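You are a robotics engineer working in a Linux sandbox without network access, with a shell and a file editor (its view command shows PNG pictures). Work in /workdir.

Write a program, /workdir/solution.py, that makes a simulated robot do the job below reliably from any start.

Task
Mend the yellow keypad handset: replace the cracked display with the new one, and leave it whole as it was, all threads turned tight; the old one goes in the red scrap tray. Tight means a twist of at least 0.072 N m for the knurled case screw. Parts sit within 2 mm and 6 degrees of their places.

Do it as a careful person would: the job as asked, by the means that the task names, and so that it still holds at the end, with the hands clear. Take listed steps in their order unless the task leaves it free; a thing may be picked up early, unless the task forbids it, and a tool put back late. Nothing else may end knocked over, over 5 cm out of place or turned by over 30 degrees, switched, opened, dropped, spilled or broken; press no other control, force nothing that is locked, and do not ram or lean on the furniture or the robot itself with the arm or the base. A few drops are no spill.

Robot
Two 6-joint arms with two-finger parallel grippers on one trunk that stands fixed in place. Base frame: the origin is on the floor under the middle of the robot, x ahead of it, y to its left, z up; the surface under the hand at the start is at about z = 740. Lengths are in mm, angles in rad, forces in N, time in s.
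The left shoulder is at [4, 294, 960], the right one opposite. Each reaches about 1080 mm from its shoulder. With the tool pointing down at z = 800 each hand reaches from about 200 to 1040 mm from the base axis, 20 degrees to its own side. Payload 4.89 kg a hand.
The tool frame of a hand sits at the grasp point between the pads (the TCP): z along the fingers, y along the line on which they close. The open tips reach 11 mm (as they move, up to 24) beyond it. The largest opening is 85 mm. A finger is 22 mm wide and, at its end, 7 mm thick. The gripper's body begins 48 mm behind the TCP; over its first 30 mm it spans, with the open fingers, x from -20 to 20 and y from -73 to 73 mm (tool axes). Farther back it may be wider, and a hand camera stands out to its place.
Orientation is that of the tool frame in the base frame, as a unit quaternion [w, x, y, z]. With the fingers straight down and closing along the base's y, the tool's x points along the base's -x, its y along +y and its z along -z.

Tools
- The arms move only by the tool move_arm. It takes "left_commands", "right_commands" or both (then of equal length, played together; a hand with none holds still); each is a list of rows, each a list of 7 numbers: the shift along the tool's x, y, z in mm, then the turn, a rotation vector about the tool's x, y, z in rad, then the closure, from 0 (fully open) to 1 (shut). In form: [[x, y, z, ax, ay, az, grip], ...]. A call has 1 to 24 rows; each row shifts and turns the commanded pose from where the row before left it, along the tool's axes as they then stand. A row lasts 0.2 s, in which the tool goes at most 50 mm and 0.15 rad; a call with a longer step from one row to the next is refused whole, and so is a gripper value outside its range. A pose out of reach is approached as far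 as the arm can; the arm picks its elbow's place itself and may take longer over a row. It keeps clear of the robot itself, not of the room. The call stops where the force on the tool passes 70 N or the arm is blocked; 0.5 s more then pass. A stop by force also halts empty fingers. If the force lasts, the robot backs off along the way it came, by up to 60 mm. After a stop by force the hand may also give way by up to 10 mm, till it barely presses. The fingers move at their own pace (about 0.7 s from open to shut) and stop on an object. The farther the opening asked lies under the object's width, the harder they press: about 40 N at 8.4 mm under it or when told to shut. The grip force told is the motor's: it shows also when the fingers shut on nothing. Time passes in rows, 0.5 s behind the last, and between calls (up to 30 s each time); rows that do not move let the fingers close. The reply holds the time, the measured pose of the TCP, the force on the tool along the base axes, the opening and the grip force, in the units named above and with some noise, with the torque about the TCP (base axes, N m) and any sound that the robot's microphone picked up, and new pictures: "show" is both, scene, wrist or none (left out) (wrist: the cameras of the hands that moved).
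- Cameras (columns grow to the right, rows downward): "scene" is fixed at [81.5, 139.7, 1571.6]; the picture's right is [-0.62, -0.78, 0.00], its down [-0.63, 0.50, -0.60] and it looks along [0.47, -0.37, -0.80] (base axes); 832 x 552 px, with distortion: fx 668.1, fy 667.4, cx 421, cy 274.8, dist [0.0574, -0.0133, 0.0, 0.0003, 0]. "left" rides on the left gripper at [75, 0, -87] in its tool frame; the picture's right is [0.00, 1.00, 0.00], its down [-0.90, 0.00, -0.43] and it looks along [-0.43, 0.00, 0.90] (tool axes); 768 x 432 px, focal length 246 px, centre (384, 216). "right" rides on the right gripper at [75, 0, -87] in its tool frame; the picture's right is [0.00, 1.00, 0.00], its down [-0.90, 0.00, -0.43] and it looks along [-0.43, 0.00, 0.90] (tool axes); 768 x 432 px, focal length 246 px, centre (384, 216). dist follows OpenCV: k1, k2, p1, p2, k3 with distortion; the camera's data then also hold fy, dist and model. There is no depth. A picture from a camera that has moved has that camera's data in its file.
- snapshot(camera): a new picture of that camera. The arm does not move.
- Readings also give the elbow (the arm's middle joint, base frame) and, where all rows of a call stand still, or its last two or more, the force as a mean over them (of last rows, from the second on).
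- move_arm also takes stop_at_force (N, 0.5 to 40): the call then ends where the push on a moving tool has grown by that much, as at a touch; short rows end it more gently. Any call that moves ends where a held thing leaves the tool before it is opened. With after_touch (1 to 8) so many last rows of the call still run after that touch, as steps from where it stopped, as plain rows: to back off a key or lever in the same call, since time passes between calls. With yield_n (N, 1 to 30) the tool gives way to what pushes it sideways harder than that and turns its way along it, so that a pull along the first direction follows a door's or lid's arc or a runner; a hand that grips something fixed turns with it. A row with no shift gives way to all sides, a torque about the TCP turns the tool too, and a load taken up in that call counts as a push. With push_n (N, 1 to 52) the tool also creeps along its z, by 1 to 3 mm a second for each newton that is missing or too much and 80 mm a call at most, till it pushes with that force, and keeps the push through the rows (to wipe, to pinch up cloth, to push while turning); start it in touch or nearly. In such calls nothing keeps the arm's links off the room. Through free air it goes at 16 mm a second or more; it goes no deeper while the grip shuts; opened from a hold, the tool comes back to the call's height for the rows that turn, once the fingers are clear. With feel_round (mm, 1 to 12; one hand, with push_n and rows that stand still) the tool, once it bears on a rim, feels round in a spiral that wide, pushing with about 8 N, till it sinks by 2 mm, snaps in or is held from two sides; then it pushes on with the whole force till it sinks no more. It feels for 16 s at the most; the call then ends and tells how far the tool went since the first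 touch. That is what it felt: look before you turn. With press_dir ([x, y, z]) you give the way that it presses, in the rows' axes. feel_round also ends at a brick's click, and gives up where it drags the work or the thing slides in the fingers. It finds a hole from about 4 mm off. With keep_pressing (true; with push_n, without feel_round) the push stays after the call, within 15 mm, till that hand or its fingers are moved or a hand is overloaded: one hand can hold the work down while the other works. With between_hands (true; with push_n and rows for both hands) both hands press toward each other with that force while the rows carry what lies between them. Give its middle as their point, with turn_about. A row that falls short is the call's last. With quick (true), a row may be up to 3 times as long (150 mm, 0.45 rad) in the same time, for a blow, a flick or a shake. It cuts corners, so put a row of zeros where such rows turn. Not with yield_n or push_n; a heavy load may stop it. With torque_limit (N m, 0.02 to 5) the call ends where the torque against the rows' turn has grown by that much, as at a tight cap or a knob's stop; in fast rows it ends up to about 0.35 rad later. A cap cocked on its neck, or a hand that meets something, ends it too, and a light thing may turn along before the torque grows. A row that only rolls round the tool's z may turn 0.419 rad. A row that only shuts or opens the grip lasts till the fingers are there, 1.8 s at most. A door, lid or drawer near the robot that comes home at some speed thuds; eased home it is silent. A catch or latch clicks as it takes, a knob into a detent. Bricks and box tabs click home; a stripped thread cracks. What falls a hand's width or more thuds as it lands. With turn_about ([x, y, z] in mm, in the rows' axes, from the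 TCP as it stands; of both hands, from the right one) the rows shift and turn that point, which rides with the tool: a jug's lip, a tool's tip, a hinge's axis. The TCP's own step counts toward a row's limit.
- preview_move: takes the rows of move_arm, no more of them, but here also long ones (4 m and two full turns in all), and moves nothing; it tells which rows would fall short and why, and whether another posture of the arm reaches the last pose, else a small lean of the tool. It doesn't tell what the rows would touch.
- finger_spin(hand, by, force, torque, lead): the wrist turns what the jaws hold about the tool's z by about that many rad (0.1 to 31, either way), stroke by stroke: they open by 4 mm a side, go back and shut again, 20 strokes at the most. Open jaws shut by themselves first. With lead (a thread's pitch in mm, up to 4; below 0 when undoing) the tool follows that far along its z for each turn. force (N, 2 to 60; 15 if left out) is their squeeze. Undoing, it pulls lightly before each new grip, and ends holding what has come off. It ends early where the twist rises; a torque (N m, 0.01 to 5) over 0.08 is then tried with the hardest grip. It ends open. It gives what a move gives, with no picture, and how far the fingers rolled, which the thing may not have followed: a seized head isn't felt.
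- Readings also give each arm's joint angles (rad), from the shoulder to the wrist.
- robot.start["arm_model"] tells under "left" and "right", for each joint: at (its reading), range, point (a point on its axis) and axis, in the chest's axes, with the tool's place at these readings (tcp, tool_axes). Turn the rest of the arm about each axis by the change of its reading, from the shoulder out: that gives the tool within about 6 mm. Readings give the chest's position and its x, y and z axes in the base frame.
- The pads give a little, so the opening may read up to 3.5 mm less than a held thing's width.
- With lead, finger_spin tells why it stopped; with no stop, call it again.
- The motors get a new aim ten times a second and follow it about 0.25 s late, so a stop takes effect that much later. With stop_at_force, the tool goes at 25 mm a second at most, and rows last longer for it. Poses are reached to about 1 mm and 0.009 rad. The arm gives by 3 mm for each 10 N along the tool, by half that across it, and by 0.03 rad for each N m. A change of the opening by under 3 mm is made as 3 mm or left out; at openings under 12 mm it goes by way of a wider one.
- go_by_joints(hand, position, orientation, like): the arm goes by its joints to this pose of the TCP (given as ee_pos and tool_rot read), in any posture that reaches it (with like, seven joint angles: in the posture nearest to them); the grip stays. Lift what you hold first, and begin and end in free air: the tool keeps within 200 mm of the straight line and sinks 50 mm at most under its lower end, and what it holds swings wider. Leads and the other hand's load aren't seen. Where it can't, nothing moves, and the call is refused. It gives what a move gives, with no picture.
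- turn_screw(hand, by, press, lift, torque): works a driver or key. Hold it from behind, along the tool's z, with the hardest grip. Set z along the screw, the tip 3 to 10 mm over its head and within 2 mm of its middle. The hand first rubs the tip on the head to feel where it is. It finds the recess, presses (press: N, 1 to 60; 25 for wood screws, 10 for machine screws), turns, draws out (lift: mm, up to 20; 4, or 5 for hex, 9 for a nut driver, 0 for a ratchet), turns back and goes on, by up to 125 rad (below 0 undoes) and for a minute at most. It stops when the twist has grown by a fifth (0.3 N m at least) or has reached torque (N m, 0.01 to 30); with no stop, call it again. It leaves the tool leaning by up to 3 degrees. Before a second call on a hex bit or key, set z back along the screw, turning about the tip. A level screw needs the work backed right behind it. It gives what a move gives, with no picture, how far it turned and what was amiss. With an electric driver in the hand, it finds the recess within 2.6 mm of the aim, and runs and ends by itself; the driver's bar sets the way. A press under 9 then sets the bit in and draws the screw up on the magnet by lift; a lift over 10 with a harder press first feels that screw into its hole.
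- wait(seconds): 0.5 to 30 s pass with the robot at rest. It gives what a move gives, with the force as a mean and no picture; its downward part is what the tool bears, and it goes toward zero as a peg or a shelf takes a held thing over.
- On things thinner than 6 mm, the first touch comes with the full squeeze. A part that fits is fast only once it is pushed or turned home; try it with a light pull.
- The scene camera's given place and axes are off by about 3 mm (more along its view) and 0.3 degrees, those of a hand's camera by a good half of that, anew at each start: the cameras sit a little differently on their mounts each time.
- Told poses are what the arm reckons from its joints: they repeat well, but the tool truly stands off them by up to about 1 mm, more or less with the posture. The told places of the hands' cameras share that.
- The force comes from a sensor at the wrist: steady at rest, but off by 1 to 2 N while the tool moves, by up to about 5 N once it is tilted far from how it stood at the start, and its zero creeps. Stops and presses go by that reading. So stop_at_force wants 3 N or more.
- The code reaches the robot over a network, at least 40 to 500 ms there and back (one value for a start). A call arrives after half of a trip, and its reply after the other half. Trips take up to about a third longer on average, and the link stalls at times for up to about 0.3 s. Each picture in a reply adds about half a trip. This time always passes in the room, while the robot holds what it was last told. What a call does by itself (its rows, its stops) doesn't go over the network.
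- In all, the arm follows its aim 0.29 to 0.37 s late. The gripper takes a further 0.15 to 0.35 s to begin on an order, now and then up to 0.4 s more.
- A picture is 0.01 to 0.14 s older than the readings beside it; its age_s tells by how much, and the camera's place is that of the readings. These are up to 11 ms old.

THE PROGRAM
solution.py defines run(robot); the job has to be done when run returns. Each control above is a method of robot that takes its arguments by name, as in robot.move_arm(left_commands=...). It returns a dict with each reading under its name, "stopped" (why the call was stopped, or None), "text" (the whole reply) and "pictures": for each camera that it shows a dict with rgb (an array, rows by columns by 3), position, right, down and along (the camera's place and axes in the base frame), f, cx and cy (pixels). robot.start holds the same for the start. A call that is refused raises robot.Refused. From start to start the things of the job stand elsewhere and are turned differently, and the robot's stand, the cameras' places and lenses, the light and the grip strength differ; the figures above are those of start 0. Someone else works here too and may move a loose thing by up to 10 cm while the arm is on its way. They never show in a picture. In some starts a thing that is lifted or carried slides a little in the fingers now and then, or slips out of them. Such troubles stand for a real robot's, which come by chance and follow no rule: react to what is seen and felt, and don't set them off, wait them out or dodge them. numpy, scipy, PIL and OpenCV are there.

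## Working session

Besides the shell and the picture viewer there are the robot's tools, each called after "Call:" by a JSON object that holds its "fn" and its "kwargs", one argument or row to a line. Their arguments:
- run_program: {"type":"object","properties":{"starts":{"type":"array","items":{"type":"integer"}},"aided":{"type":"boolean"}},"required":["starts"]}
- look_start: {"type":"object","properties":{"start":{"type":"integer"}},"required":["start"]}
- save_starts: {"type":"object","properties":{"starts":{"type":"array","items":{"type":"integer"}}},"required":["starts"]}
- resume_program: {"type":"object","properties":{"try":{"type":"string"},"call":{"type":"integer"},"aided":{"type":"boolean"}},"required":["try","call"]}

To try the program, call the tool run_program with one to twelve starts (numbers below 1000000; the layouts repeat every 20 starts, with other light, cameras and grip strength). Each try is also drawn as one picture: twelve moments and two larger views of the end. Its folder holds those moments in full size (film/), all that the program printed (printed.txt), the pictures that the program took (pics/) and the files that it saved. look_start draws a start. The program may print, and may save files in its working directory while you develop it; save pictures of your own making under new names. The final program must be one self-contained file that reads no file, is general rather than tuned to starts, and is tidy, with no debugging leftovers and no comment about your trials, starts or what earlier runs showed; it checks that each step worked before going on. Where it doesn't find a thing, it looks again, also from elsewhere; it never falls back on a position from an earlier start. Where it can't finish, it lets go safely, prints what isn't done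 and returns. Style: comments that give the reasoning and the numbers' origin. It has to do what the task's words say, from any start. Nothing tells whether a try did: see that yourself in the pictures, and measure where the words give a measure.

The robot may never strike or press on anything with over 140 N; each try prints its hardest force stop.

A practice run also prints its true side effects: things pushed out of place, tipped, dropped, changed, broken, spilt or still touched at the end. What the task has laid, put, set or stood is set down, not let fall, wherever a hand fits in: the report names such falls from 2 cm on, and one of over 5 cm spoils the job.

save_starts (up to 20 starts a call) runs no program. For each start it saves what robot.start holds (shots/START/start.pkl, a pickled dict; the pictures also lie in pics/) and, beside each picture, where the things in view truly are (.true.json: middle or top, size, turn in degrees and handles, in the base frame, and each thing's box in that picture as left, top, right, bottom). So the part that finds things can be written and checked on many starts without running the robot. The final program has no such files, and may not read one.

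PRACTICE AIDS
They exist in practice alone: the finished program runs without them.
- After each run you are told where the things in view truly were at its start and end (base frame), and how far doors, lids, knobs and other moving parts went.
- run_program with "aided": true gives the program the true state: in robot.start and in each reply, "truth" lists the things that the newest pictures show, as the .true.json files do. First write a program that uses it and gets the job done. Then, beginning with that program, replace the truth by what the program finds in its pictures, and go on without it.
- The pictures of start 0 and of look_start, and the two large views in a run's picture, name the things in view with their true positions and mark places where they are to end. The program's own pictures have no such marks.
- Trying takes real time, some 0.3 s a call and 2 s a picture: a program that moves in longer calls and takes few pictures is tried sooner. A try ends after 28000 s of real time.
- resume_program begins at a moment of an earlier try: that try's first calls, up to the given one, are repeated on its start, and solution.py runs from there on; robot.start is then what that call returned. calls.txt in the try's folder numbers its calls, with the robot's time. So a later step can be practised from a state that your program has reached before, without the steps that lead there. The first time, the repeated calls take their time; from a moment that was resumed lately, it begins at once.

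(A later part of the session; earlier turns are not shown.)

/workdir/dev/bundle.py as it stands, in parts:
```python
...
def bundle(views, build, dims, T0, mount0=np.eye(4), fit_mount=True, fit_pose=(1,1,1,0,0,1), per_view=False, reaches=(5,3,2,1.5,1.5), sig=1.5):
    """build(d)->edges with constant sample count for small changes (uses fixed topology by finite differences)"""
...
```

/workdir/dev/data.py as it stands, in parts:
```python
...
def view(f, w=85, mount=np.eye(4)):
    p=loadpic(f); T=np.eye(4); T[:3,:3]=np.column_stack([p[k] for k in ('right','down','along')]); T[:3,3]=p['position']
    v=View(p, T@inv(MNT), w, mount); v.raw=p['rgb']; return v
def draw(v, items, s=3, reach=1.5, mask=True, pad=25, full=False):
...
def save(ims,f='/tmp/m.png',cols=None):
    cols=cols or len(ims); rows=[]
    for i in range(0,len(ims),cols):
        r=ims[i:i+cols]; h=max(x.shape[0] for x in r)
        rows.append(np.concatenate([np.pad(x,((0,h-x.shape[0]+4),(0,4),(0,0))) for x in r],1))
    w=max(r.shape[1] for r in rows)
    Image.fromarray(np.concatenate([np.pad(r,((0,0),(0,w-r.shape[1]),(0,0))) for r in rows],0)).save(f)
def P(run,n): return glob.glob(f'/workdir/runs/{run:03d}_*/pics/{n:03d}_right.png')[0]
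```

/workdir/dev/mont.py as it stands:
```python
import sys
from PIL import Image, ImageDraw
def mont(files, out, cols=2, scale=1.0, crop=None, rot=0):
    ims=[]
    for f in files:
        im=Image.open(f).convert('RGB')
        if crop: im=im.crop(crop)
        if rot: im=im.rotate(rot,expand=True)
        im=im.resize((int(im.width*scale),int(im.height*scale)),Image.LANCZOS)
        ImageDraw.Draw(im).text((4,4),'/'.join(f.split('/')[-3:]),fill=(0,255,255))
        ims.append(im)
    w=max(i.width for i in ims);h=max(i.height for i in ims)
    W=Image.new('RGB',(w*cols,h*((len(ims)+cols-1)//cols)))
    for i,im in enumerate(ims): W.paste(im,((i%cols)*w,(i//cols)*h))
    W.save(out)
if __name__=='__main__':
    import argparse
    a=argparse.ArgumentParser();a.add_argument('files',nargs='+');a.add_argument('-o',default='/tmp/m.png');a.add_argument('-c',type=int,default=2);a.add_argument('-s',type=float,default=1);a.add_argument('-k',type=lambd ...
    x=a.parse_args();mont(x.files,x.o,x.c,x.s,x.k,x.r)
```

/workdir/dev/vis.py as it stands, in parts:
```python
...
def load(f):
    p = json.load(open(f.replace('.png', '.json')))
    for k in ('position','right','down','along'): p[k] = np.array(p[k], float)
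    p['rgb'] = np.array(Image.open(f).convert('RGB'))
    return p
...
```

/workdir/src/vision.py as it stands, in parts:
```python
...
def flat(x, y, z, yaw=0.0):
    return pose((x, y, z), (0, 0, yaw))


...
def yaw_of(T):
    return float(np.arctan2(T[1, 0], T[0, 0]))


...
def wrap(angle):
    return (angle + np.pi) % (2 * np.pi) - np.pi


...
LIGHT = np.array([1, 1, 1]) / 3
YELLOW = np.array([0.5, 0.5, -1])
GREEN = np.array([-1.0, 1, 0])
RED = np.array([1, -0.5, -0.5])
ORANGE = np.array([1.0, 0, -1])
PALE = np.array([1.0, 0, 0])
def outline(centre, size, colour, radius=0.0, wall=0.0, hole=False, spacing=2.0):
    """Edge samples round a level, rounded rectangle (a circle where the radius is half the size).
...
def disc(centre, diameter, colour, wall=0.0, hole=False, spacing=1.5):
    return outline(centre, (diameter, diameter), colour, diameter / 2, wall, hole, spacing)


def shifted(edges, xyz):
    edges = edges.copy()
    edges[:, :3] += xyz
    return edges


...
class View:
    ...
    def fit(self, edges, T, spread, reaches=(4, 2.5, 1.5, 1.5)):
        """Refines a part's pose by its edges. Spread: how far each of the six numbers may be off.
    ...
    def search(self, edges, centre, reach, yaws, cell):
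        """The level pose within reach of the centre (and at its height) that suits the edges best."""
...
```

View /tmp/m.png

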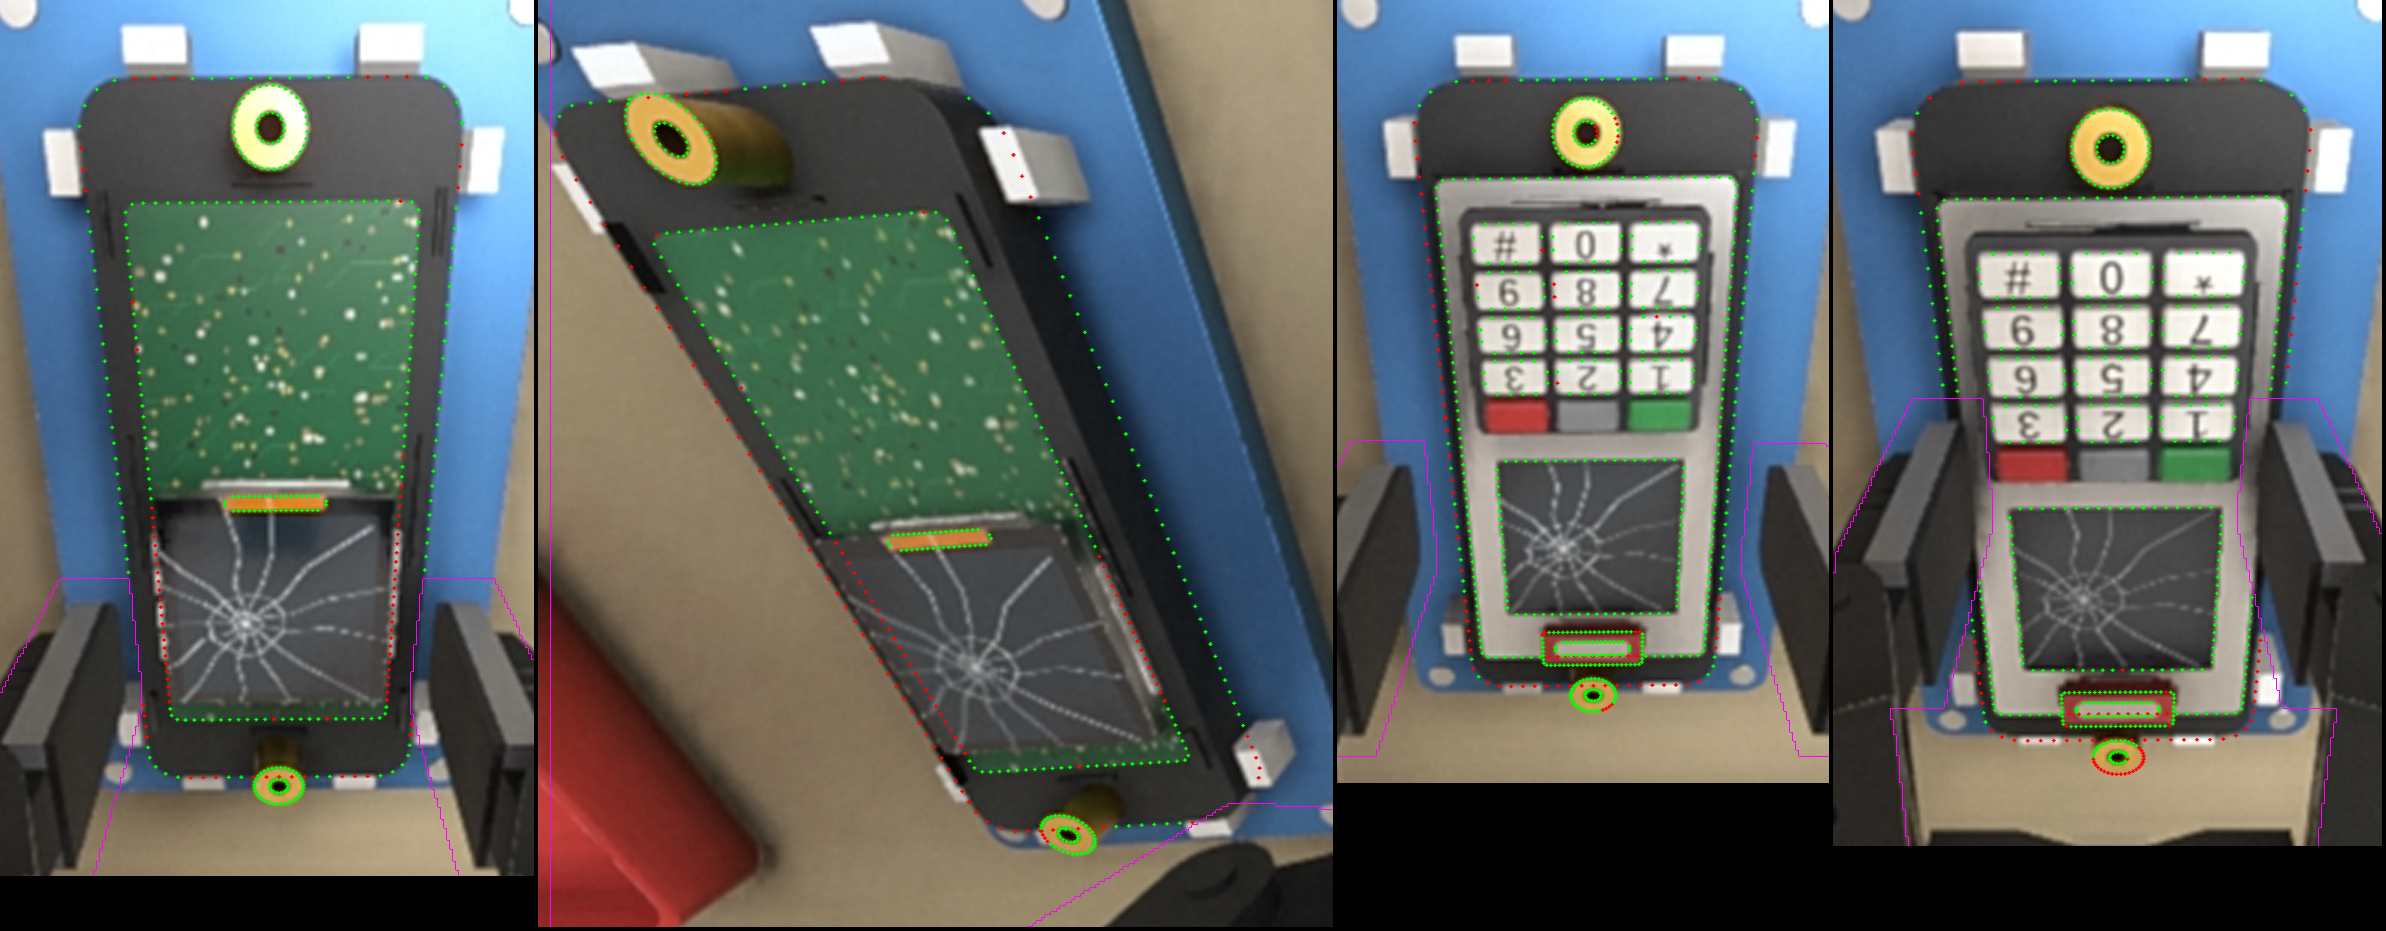

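```bash
cd /workdir; cat > /tmp/t.py <<'E'
import sys; sys.path.insert(0,'/workdir/dev')
from bundle import *
M=np.load('/workdir/dev/mount9.npy'); M0=np.load('/workdir/dev/mount0.npy')
def blk(d): return np.vstack([outline((0,0,12),(d['L'],d['W']),-YELLOW,d['r'],0)]+[disc((0,a*d['hv'],12),d['hd'],LIGHT,hole=True,spacing=1) for a in (-1,1)])
vs=[view(P(2,38),85,M0),view(P(2,12),85,M0),view(P(2,15),85,M0)]
_,TT,e=bundle(vs,blk,dict(L=34.1,W=76.1,r=3.1,hv=20,hd=4.6),flat(434.6,-359.4,740),M0,False,reaches=(4,3,2,1.5,1.5))
ims=[draw(vs[0],[(e,TT[0])],s=3)]
def brd(d): return np.vstack([outline((0,0,d['z']),(d['L'],d['W']),GREEN,d['r'],0,spacing=5),
   outline((d['cu'],d['cv'],19),(d['cl'],d['cw']),LIGHT,0,0,spacing=4),outline((d['ru'],d['rv'],12),(d['rl'],d['rw']),LIGHT,0,0,spacing=4),
   outline((d['ku'],d['kv'],12),(d['kl'],d['kw']),LIGHT,0,0,spacing=4),outline((d['eu'],d['ev'],12),(d['el'],d['ew']),LIGHT,0,0,spacing=4)])
vs=[view(P(9,n),w,M) for n,w in ((4,85),(6,85),(129,54),(80,70),(78,22),(19,22),(13,85),(9,85))]
_,TT,e=bundle(vs,brd,dict(z=3,L=290.3,W=200.3,r=8.1,cu=54,cv=50,cl=110.3,cw=30.3,ru=74,rv=-48,rl=96.3,rw=32.3,ku=-99,kv=49,kl=28.3,kw=28.3,eu=-29,ev=-48,el=8.3,ew=17.3),flat(703.4,-79.5,740,np.radians(-4)),M,False,reaches=(5,4,3,2,1.5,1.5),sig=3)
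ims.append(draw(vs[0],[(e,TT[0])],s=3))
def tr(d): return np.vstack([outline((0,0,d['z']),(d['L'],d['W']),RED,d['r'],22,spacing=4)])
vs=[view(P(9,n),w,M) for n,w in ((4,85),(6,85),(121,44),(127,54),(80,70),(19,22))]
_,TT,e=bundle(vs,tr,dict(z=22,L=110.3,W=130.3,r=10.1),flat(774.4,-440.5,740),M,False,fit_pose=(1,1,0,0,0,1),reaches=(5,4,3,2,1.5,1.5),sig=3)
ims.append(draw(vs[1],[(e,TT[0])],s=2))
save(ims)
E
python /tmp/t.py; python dev/mont.py runs/007_start0/pics/{043,045,049,052,056,081,084,087,090}_right.png runs/009_start1/pics/{038,045,184}_right.png -k 284,150,484,340 -s 2.5 -c 4 -o /tmp/m2.png
```

```text
med |miss| 0.127 n 402 mount [-1.911 -1.2   -2.621 -0.003  0.007 -0.004]
  pose [ 435.208 -360.484  738.702   -0.      -0.       0.008]
   {'L': 35.14, 'W': 76.68, 'r': 3.81, 'hv': 20.05, 'hd': 4.53}
med |miss| 0.179 n 1281 mount [ 0.582  0.744  0.484  0.001  0.003 -0.002]
  pose [703.143 -79.748 740.553   0.     -0.     -0.068]
   {'z': 4.28, 'L': 290.78, 'W': 200.98, 'r': 9.54, 'cu': 54.74, 'cv': 49.5, 'cl': 111.56, 'cw': 30.14, 'ru': 73.78, 'rv': -47.0, 'rl': 96.3, 'rw': 32.85, 'ku': -100.03, 'kv': 49.56, 'kl': 27.76, 'kw': 27.96, 'eu': -29.99, 'ev': -50.43, 'el': 7.91, 'ew': 17.86}
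med |miss| 0.352 n 483 mount [ 0.582  0.744  0.484  0.001  0.003 -0.002]
  pose [ 773.298 -440.315  740.       0.       0.      -0.001]
   {'z': 24.91, 'L': 105.89, 'W': 126.56, 'r': 10.05}
```

View /tmp/m.png

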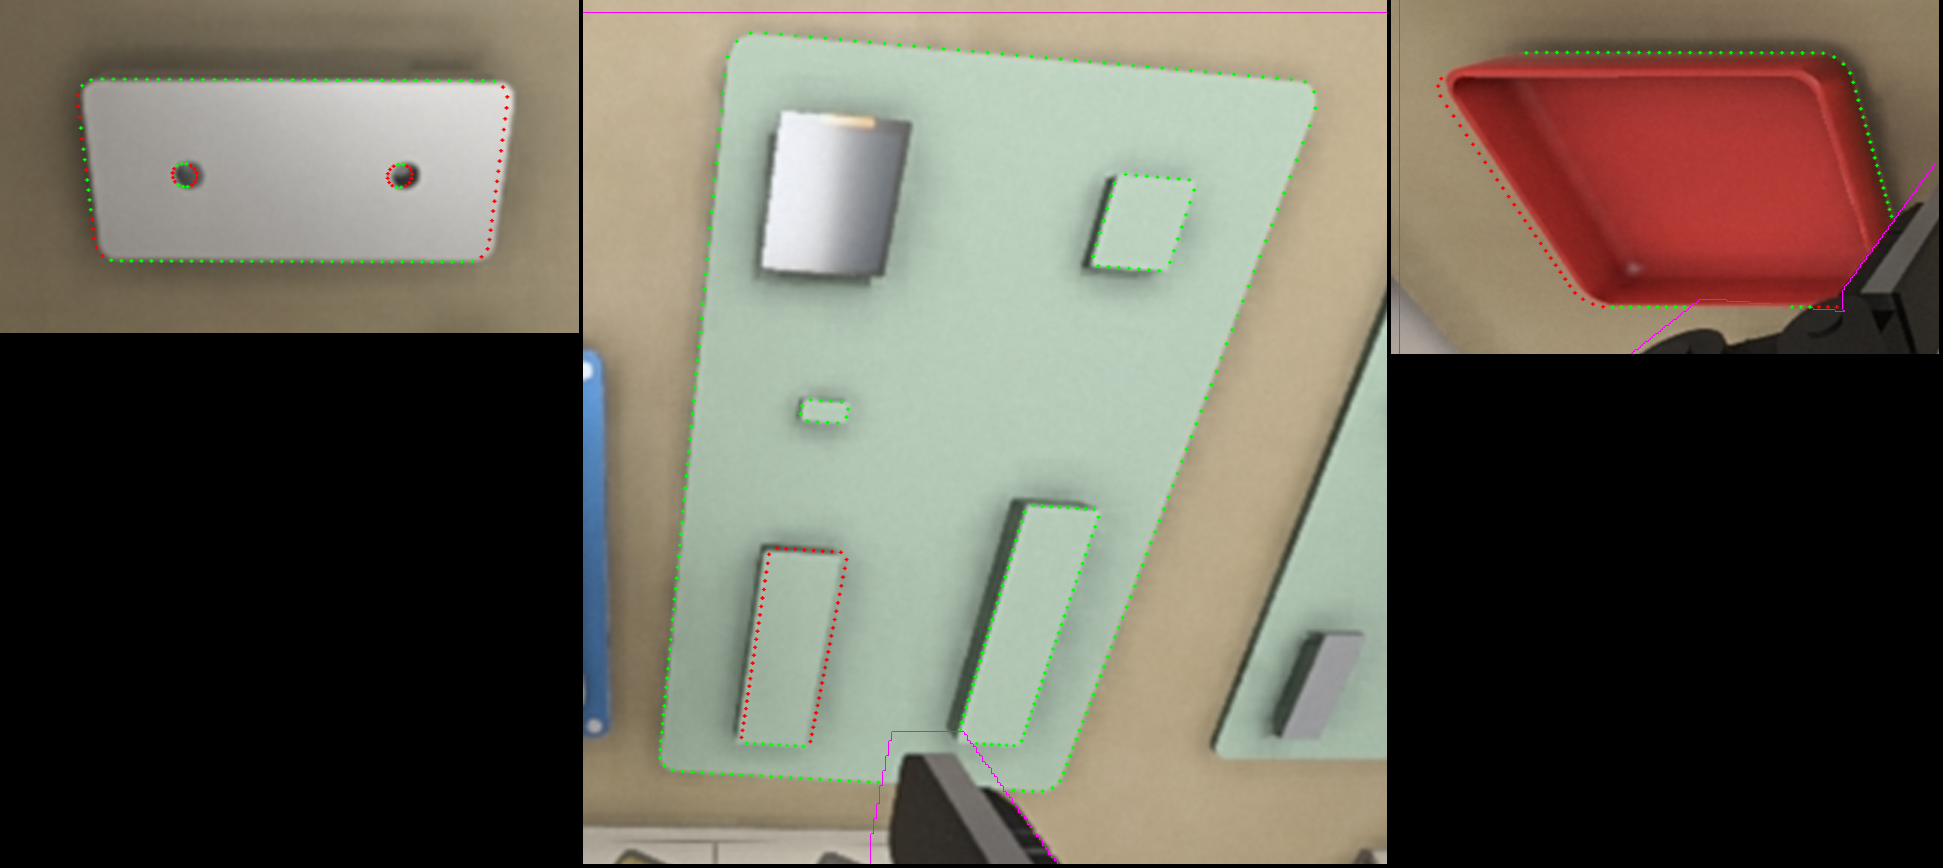

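View /tmp/m2.png

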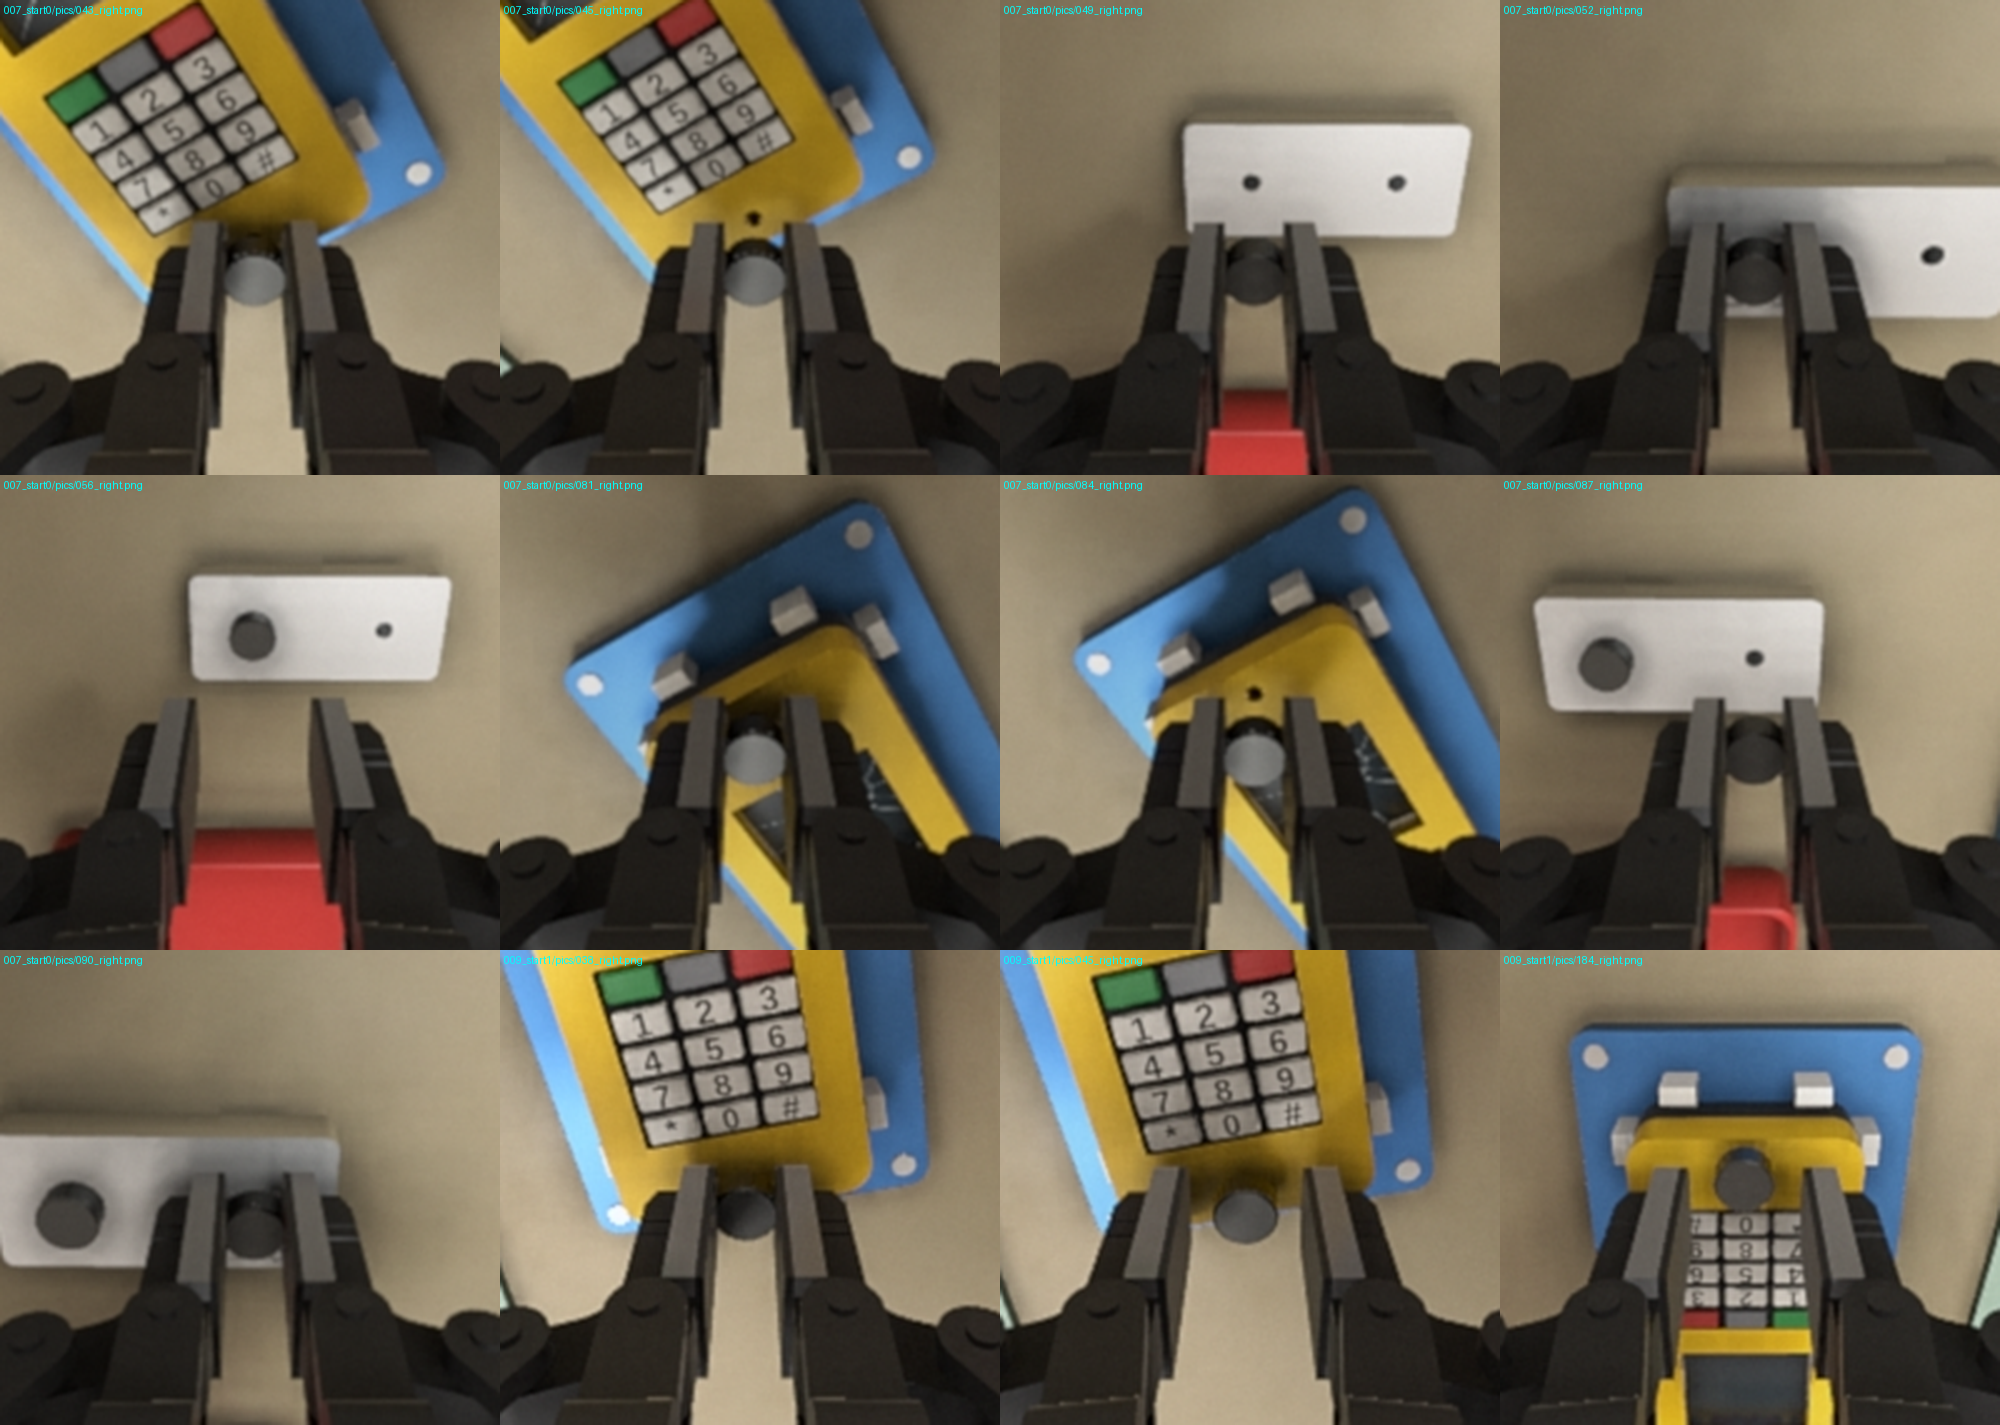

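```bash
cd /workdir; cat > src/models.py <<'E'
from vision import *

# --------------------------------------------------------------------------- the things of the job
# Sizes are in mm, measured in close-up pictures. A part's frame has its origin in the middle of its
# underside, and x runs from the keypad's end of the handset to the earpiece's end. The handset's own
# frame lies in the top face of its black body, where display, retainer and cover all rest.

BENCH = 740.0                 # from the robot's description; everything is then measured against it
BODY_TOP = 22.0               # above the bench
COVER_TOP = 11.5
SCREW_X = (-61.0, 61.0)

CRADLE_EDGES = np.vstack([outline((0, 0, -14), (172, 94), -ORANGE, 6.6, spacing=4)]
                         + [disc((x, y, -12.6), 6.3, PALE, spacing=2) for x in (-79, 79) for y in (-40, 40)])
COVER_EDGES = np.vstack([outline((0, 0, COVER_TOP), (135.9, 58.1), YELLOW, 7.5, wall=COVER_TOP, spacing=3),
                         outline((21, 0, COVER_TOP), (39.3, 37.3), YELLOW, hole=True, spacing=3),
                         outline((-28, 0, COVER_TOP), (39.9, 38.7), YELLOW, hole=True, spacing=3)])
BOSS_EDGES = np.vstack([disc((x, 0, 9.9), size, colour, hole=hole, spacing=1.2) for x in SCREW_X
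                        for size, colour, hole in ((10.3, YELLOW, False), (3.9, LIGHT, True))])
SHELL_EDGES = np.vstack([outline((0, 0, 0), (136, 58), ORANGE, 7.5, wall=10, spacing=4), BOSS_EDGES])
BODY_EDGES = np.vstack([SHELL_EDGES, outline((0, 0, 0), (102.3, 46.3), GREEN, 2, spacing=3)])
RETAINER_EDGES = np.vstack([outline((0, 0, 5), (106.2, 50.3), PALE, 2, spacing=3),
                            outline((21, 0, 5), (39.3, 37.3), PALE, hole=True, spacing=3)])
KEYPAD_EDGES = np.vstack([outline((x, y, 7.2), (6.4, 11.1), LIGHT, spacing=4)
                          for x in (-16, -8, 0, 8) for y in (-12.9, 0, 12.9)]
                         + [outline((16, y, 7.2), (6.4, 11.1), colour, spacing=2)
                            for y, colour in ((-12.9, RED), (12.9, GREEN))])
EARPIECE_EDGES = np.vstack([outline((0, 0, 4), (8.2, 22), RED, 1, wall=4, spacing=1.5),
                            outline((0, 0, 4), (4, 16.2), RED, hole=True, spacing=1.5)])
TAB_EDGES = outline((-21.5, 0, 4), (2.9, 18.3), ORANGE, spacing=0.8)
DISPLAY_EDGES = np.vstack([outline((0, 0, 4), (46, 44), -GREEN, spacing=3), TAB_EDGES])
BLOCK_EDGES = np.vstack([outline((0, 0, 12), (34.3, 76.2), -YELLOW, 3.5, spacing=3)]
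                        + [disc((0, y, 12), 4.5, LIGHT, hole=True, spacing=1) for y in (-20, 20)])
TRAY_EDGES = outline((0, 0, 22), (106, 126), RED, 10, wall=22, spacing=5)
BOARD_EDGES = np.vstack([outline((0, 0, 5), (290.5, 200.5), GREEN, 9, spacing=8),
                         outline((54.5, 49.5, 19), (111.5, 30.2), LIGHT, spacing=5),
                         outline((74, -49.5, 12), (96.3, 32.5), LIGHT, spacing=5),
                         outline((-100, 49.5, 12), (28, 28), LIGHT, spacing=5),
                         outline((-30, -50, 12), (8, 18), LIGHT, spacing=5)])
E
cat > /tmp/t.py <<'E'
import sys,time; sys.path.insert(0,'/workdir/dev')
from data import *
from models import *
np.set_printoptions(suppress=True,precision=1,linewidth=200)
HS=np.vstack([CRADLE_EDGES,COVER_EDGES,shifted(KEYPAD_EDGES[::4],(-28,0,5))])
LEVEL=[3,3,2,.002,.002,.05]
for s in range(20):
    v=view(f'/workdir/shots/{s}/pics/000_right.png')
    tr={}
    for c in ('right','scene','left'):
        for t in json.load(open(f'/workdir/shots/{s}/pics/000_{c}.true.json'))['things']: tr[t['name']]=t
    out=f'{s:2d}'; t0=time.time()
    for name,e,z,yaws in (('yellow front cover',HS,762,np.arange(0,360,6)),('spares board',BOARD_EDGES,740,np.arange(0,360,3)),('screw block',BLOCK_EDGES,740,np.arange(0,180,8)),('red scrap tray',TRAY_EDGES,740,np.arange(0,180,6))):
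        T,sc=v.search(e,np.array([620,-220,z]),330,np.radians(yaws),3.0)
        T,q=v.fit(e,T,LEVEL)
        t=tr[name]; c=np.array(t.get('centre',t.get('top')))
        out+=f' | {name[-5:]} {sc:.2f} {q:.2f} d={T[:2,3]-c[:2]} {np.degrees(wrap(yaw_of(T)-np.radians(t["yaw"]+90))):.0f}'
    print(out,round(time.time()-t0,1))
E
python /tmp/t.py
```

```text
 0 | cover 0.61 0.79 d=[-0.9 -1.7] 0 | board 0.63 0.76 d=[-0.1 -2.4] 0 | block 0.62 0.52 d=[-0.3 -0.6] 0 |  tray 0.81 0.74 d=[ 1.8 -2.2] 1 2.5
 1 | cover 0.22 0.16 d=[ 208.  -149.2] -3 | board 0.56 0.75 d=[-0.9 -3.1] 0 | block 0.66 0.69 d=[-0.5 -1.7] -0 |  tray 0.78 0.76 d=[2.5 0.9] -0 2.4
 2 | cover 0.64 0.87 d=[-1.3 -1.4] -0 | board 0.48 0.85 d=[-0.6 -1.2] 0 | block 0.61 0.82 d=[-0.6 -0.7] -0 |  tray 0.78 0.76 d=[ 3.6 -4.1] -0 2.5Traceback (most recent call last):
  File "/tmp/t.py", line 16, in <module>
    t=tr[name]; c=np.array(t.get('centre',t.get('top')))
      ~~^^^^^^
KeyError: 'screw block'
```

```bash
cd /workdir; python - <<'E'
s=open('/tmp/t.py').read()
s=s.replace("t=tr[name]; c=","t=tr.get(name)\n        if t is None or 'yaw' not in t: out+=f' | {name[-5:]} {sc:.2f} {q:.2f} ?'; continue\n        c=")
open('/tmp/t.py','w').write(s)
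E
python /tmp/t.py
```

```text
 0 | cover 0.61 0.79 d=[-0.9 -1.7] 0 | board 0.63 0.76 d=[-0.1 -2.4] 0 | block 0.62 0.52 d=[-0.3 -0.6] 0 |  tray 0.81 0.74 d=[ 1.8 -2.2] 1 2.4
 1 | cover 0.22 0.16 d=[ 208.  -149.2] -3 | board 0.56 0.75 d=[-0.9 -3.1] 0 | block 0.66 0.69 d=[-0.5 -1.7] -0 |  tray 0.78 0.76 d=[2.5 0.9] -0 2.3
 2 | cover 0.64 0.87 d=[-1.3 -1.4] -0 | board 0.48 0.85 d=[-0.6 -1.2] 0 | block 0.61 0.82 d=[-0.6 -0.7] -0 |  tray 0.78 0.76 d=[ 3.6 -4.1] -0 2.4
 3 | cover 0.32 0.30 d=[246.6   8.4] -8 | board 0.53 0.71 d=[ 0.7 -3.6] 0 | block 0.60 0.67 ? |  tray 0.80 0.52 d=[3.3 0.5] -1 2.4
 4 | cover 0.41 0.78 d=[ 0.7 -2.2] 0 | board 0.65 0.68 d=[ 1.4 -2.2] 0 | block 0.61 0.64 d=[ 1.9 -1.3] 0 |  tray 0.78 0.77 d=[4.8 1.7] 0 2.5
 5 | cover 0.54 0.73 d=[ 1.1 -0.5] -0 | board 0.58 0.84 d=[ 1.1 -0.1] 0 | block 0.62 0.72 d=[ 2.2 -0.4] -0 |  tray 0.80 0.75 d=[ 6.5 -4.4] 0 2.4
 6 | cover 0.61 0.73 d=[-1.5 -1.8] -0 | board 0.50 0.61 ? | block 0.65 0.64 d=[-0.6 -0. ] 0 |  tray 0.74 0.67 d=[  2.3 -11.3] -0 2.5
 7 | cover 0.26 0.65 d=[-1.  -3.3] 0 | board 0.31 0.92 d=[-0.9 -2.4] -0 | block 0.68 0.95 d=[-0.8 -2.1] -0 |  tray 0.78 0.73 d=[ 4.9 -4.9] -0 2.4
 8 | cover 0.32 0.30 d=[238.5 -57.9] -10 | board 0.57 0.59 d=[-0.2  0.7] 0 | block 0.60 0.45 d=[1.4 1. ] 0 |  tray 0.79 0.73 d=[ 6.4 -2.6] 0 2.5
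 9 | cover 0.40 0.72 d=[-1.6  1.3] 0 | board 0.67 0.68 d=[-1.7  2.3] 0 | block 0.61 0.52 d=[-0.   1.3] 0 |  tray 0.81 0.73 d=[ 3.  -2.1] -0 2.5
10 | cover 0.37 0.84 d=[-3.5 -1.5] 0 | board 0.41 0.90 d=[-1.1 -1.8] -0 | block 0.61 0.90 ? |  tray 0.80 0.61 d=[ 2.5 -3. ] -0 2.6
11 | cover 0.25 0.15 d=[ 208.3 -232.6] -176 | board 0.47 0.77 d=[ 1.7 -5.6] 0 | block 0.69 0.99 d=[ 1.  -3.5] -0 |  tray 0.80 0.62 d=[ 5.5 -1. ] -0 2.4
12 | cover 0.52 0.79 d=[-0.1  0. ] 0 | board 0.61 0.68 d=[0.8 0.6] 0 | block 0.55 0.73 d=[1.3 0.4] 0 |  tray 0.80 0.76 d=[ 5.5 -1.2] 0 2.4
13 | cover 0.34 0.61 d=[-4.5  2. ] -180 | board 0.53 0.76 d=[-2.7  1.3] 0 | block 0.63 0.72 d=[-1.8  2.4] 0 |  tray 0.78 0.74 d=[1.8 0.1] -0 2.3
14 | cover 0.46 0.67 d=[3.  2.1] 0 | board 0.27 0.68 ? | block 0.56 0.53 d=[3.2 1. ] -0 |  tray 0.77 0.74 d=[ 8.2 -2.9] -0 2.2
15 | cover 0.50 0.73 d=[-0.9  0.9] 0 | board 0.43 0.87 d=[-0.7 -0.1] 0 | block 0.56 0.63 d=[1.7 0.8] 0 |  tray 0.77 0.72 d=[ 4.4 -1.1] 0 2.3
16 | cover 0.37 0.80 d=[-2.1 -4.2] -0 | board 0.63 0.76 d=[-0.2 -3.8] 1 | block 0.67 0.81 d=[-0.7 -2. ] -0 |  tray 0.82 0.66 d=[2.1 0.8] 0 2.2
17 | cover 0.36 0.34 d=[246.9 -92.8] -14 | board 0.68 0.78 d=[ 1.9 -5.1] -0 | block 0.64 0.80 d=[ 2.  -3.8] 0 |  tray 0.80 0.77 d=[ 4.5 -1. ] 0 2.3
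18 | cover 0.47 0.80 d=[-2.  -1.9] -0 | board 0.68 0.72 d=[-2.  -1.3] 0 | block 0.62 0.63 d=[-0.  -1.2] -0 |  tray 0.81 0.73 d=[ 3.2 -4.4] 0 2.3
19 | cover 0.50 0.68 d=[ 0.4 -0.5] -0 | board 0.35 0.89 d=[0.7 0.2] 0 | block 0.53 0.70 ? |  tray 0.77 0.71 d=[ 5.9 -3.2] -0 2.2
```

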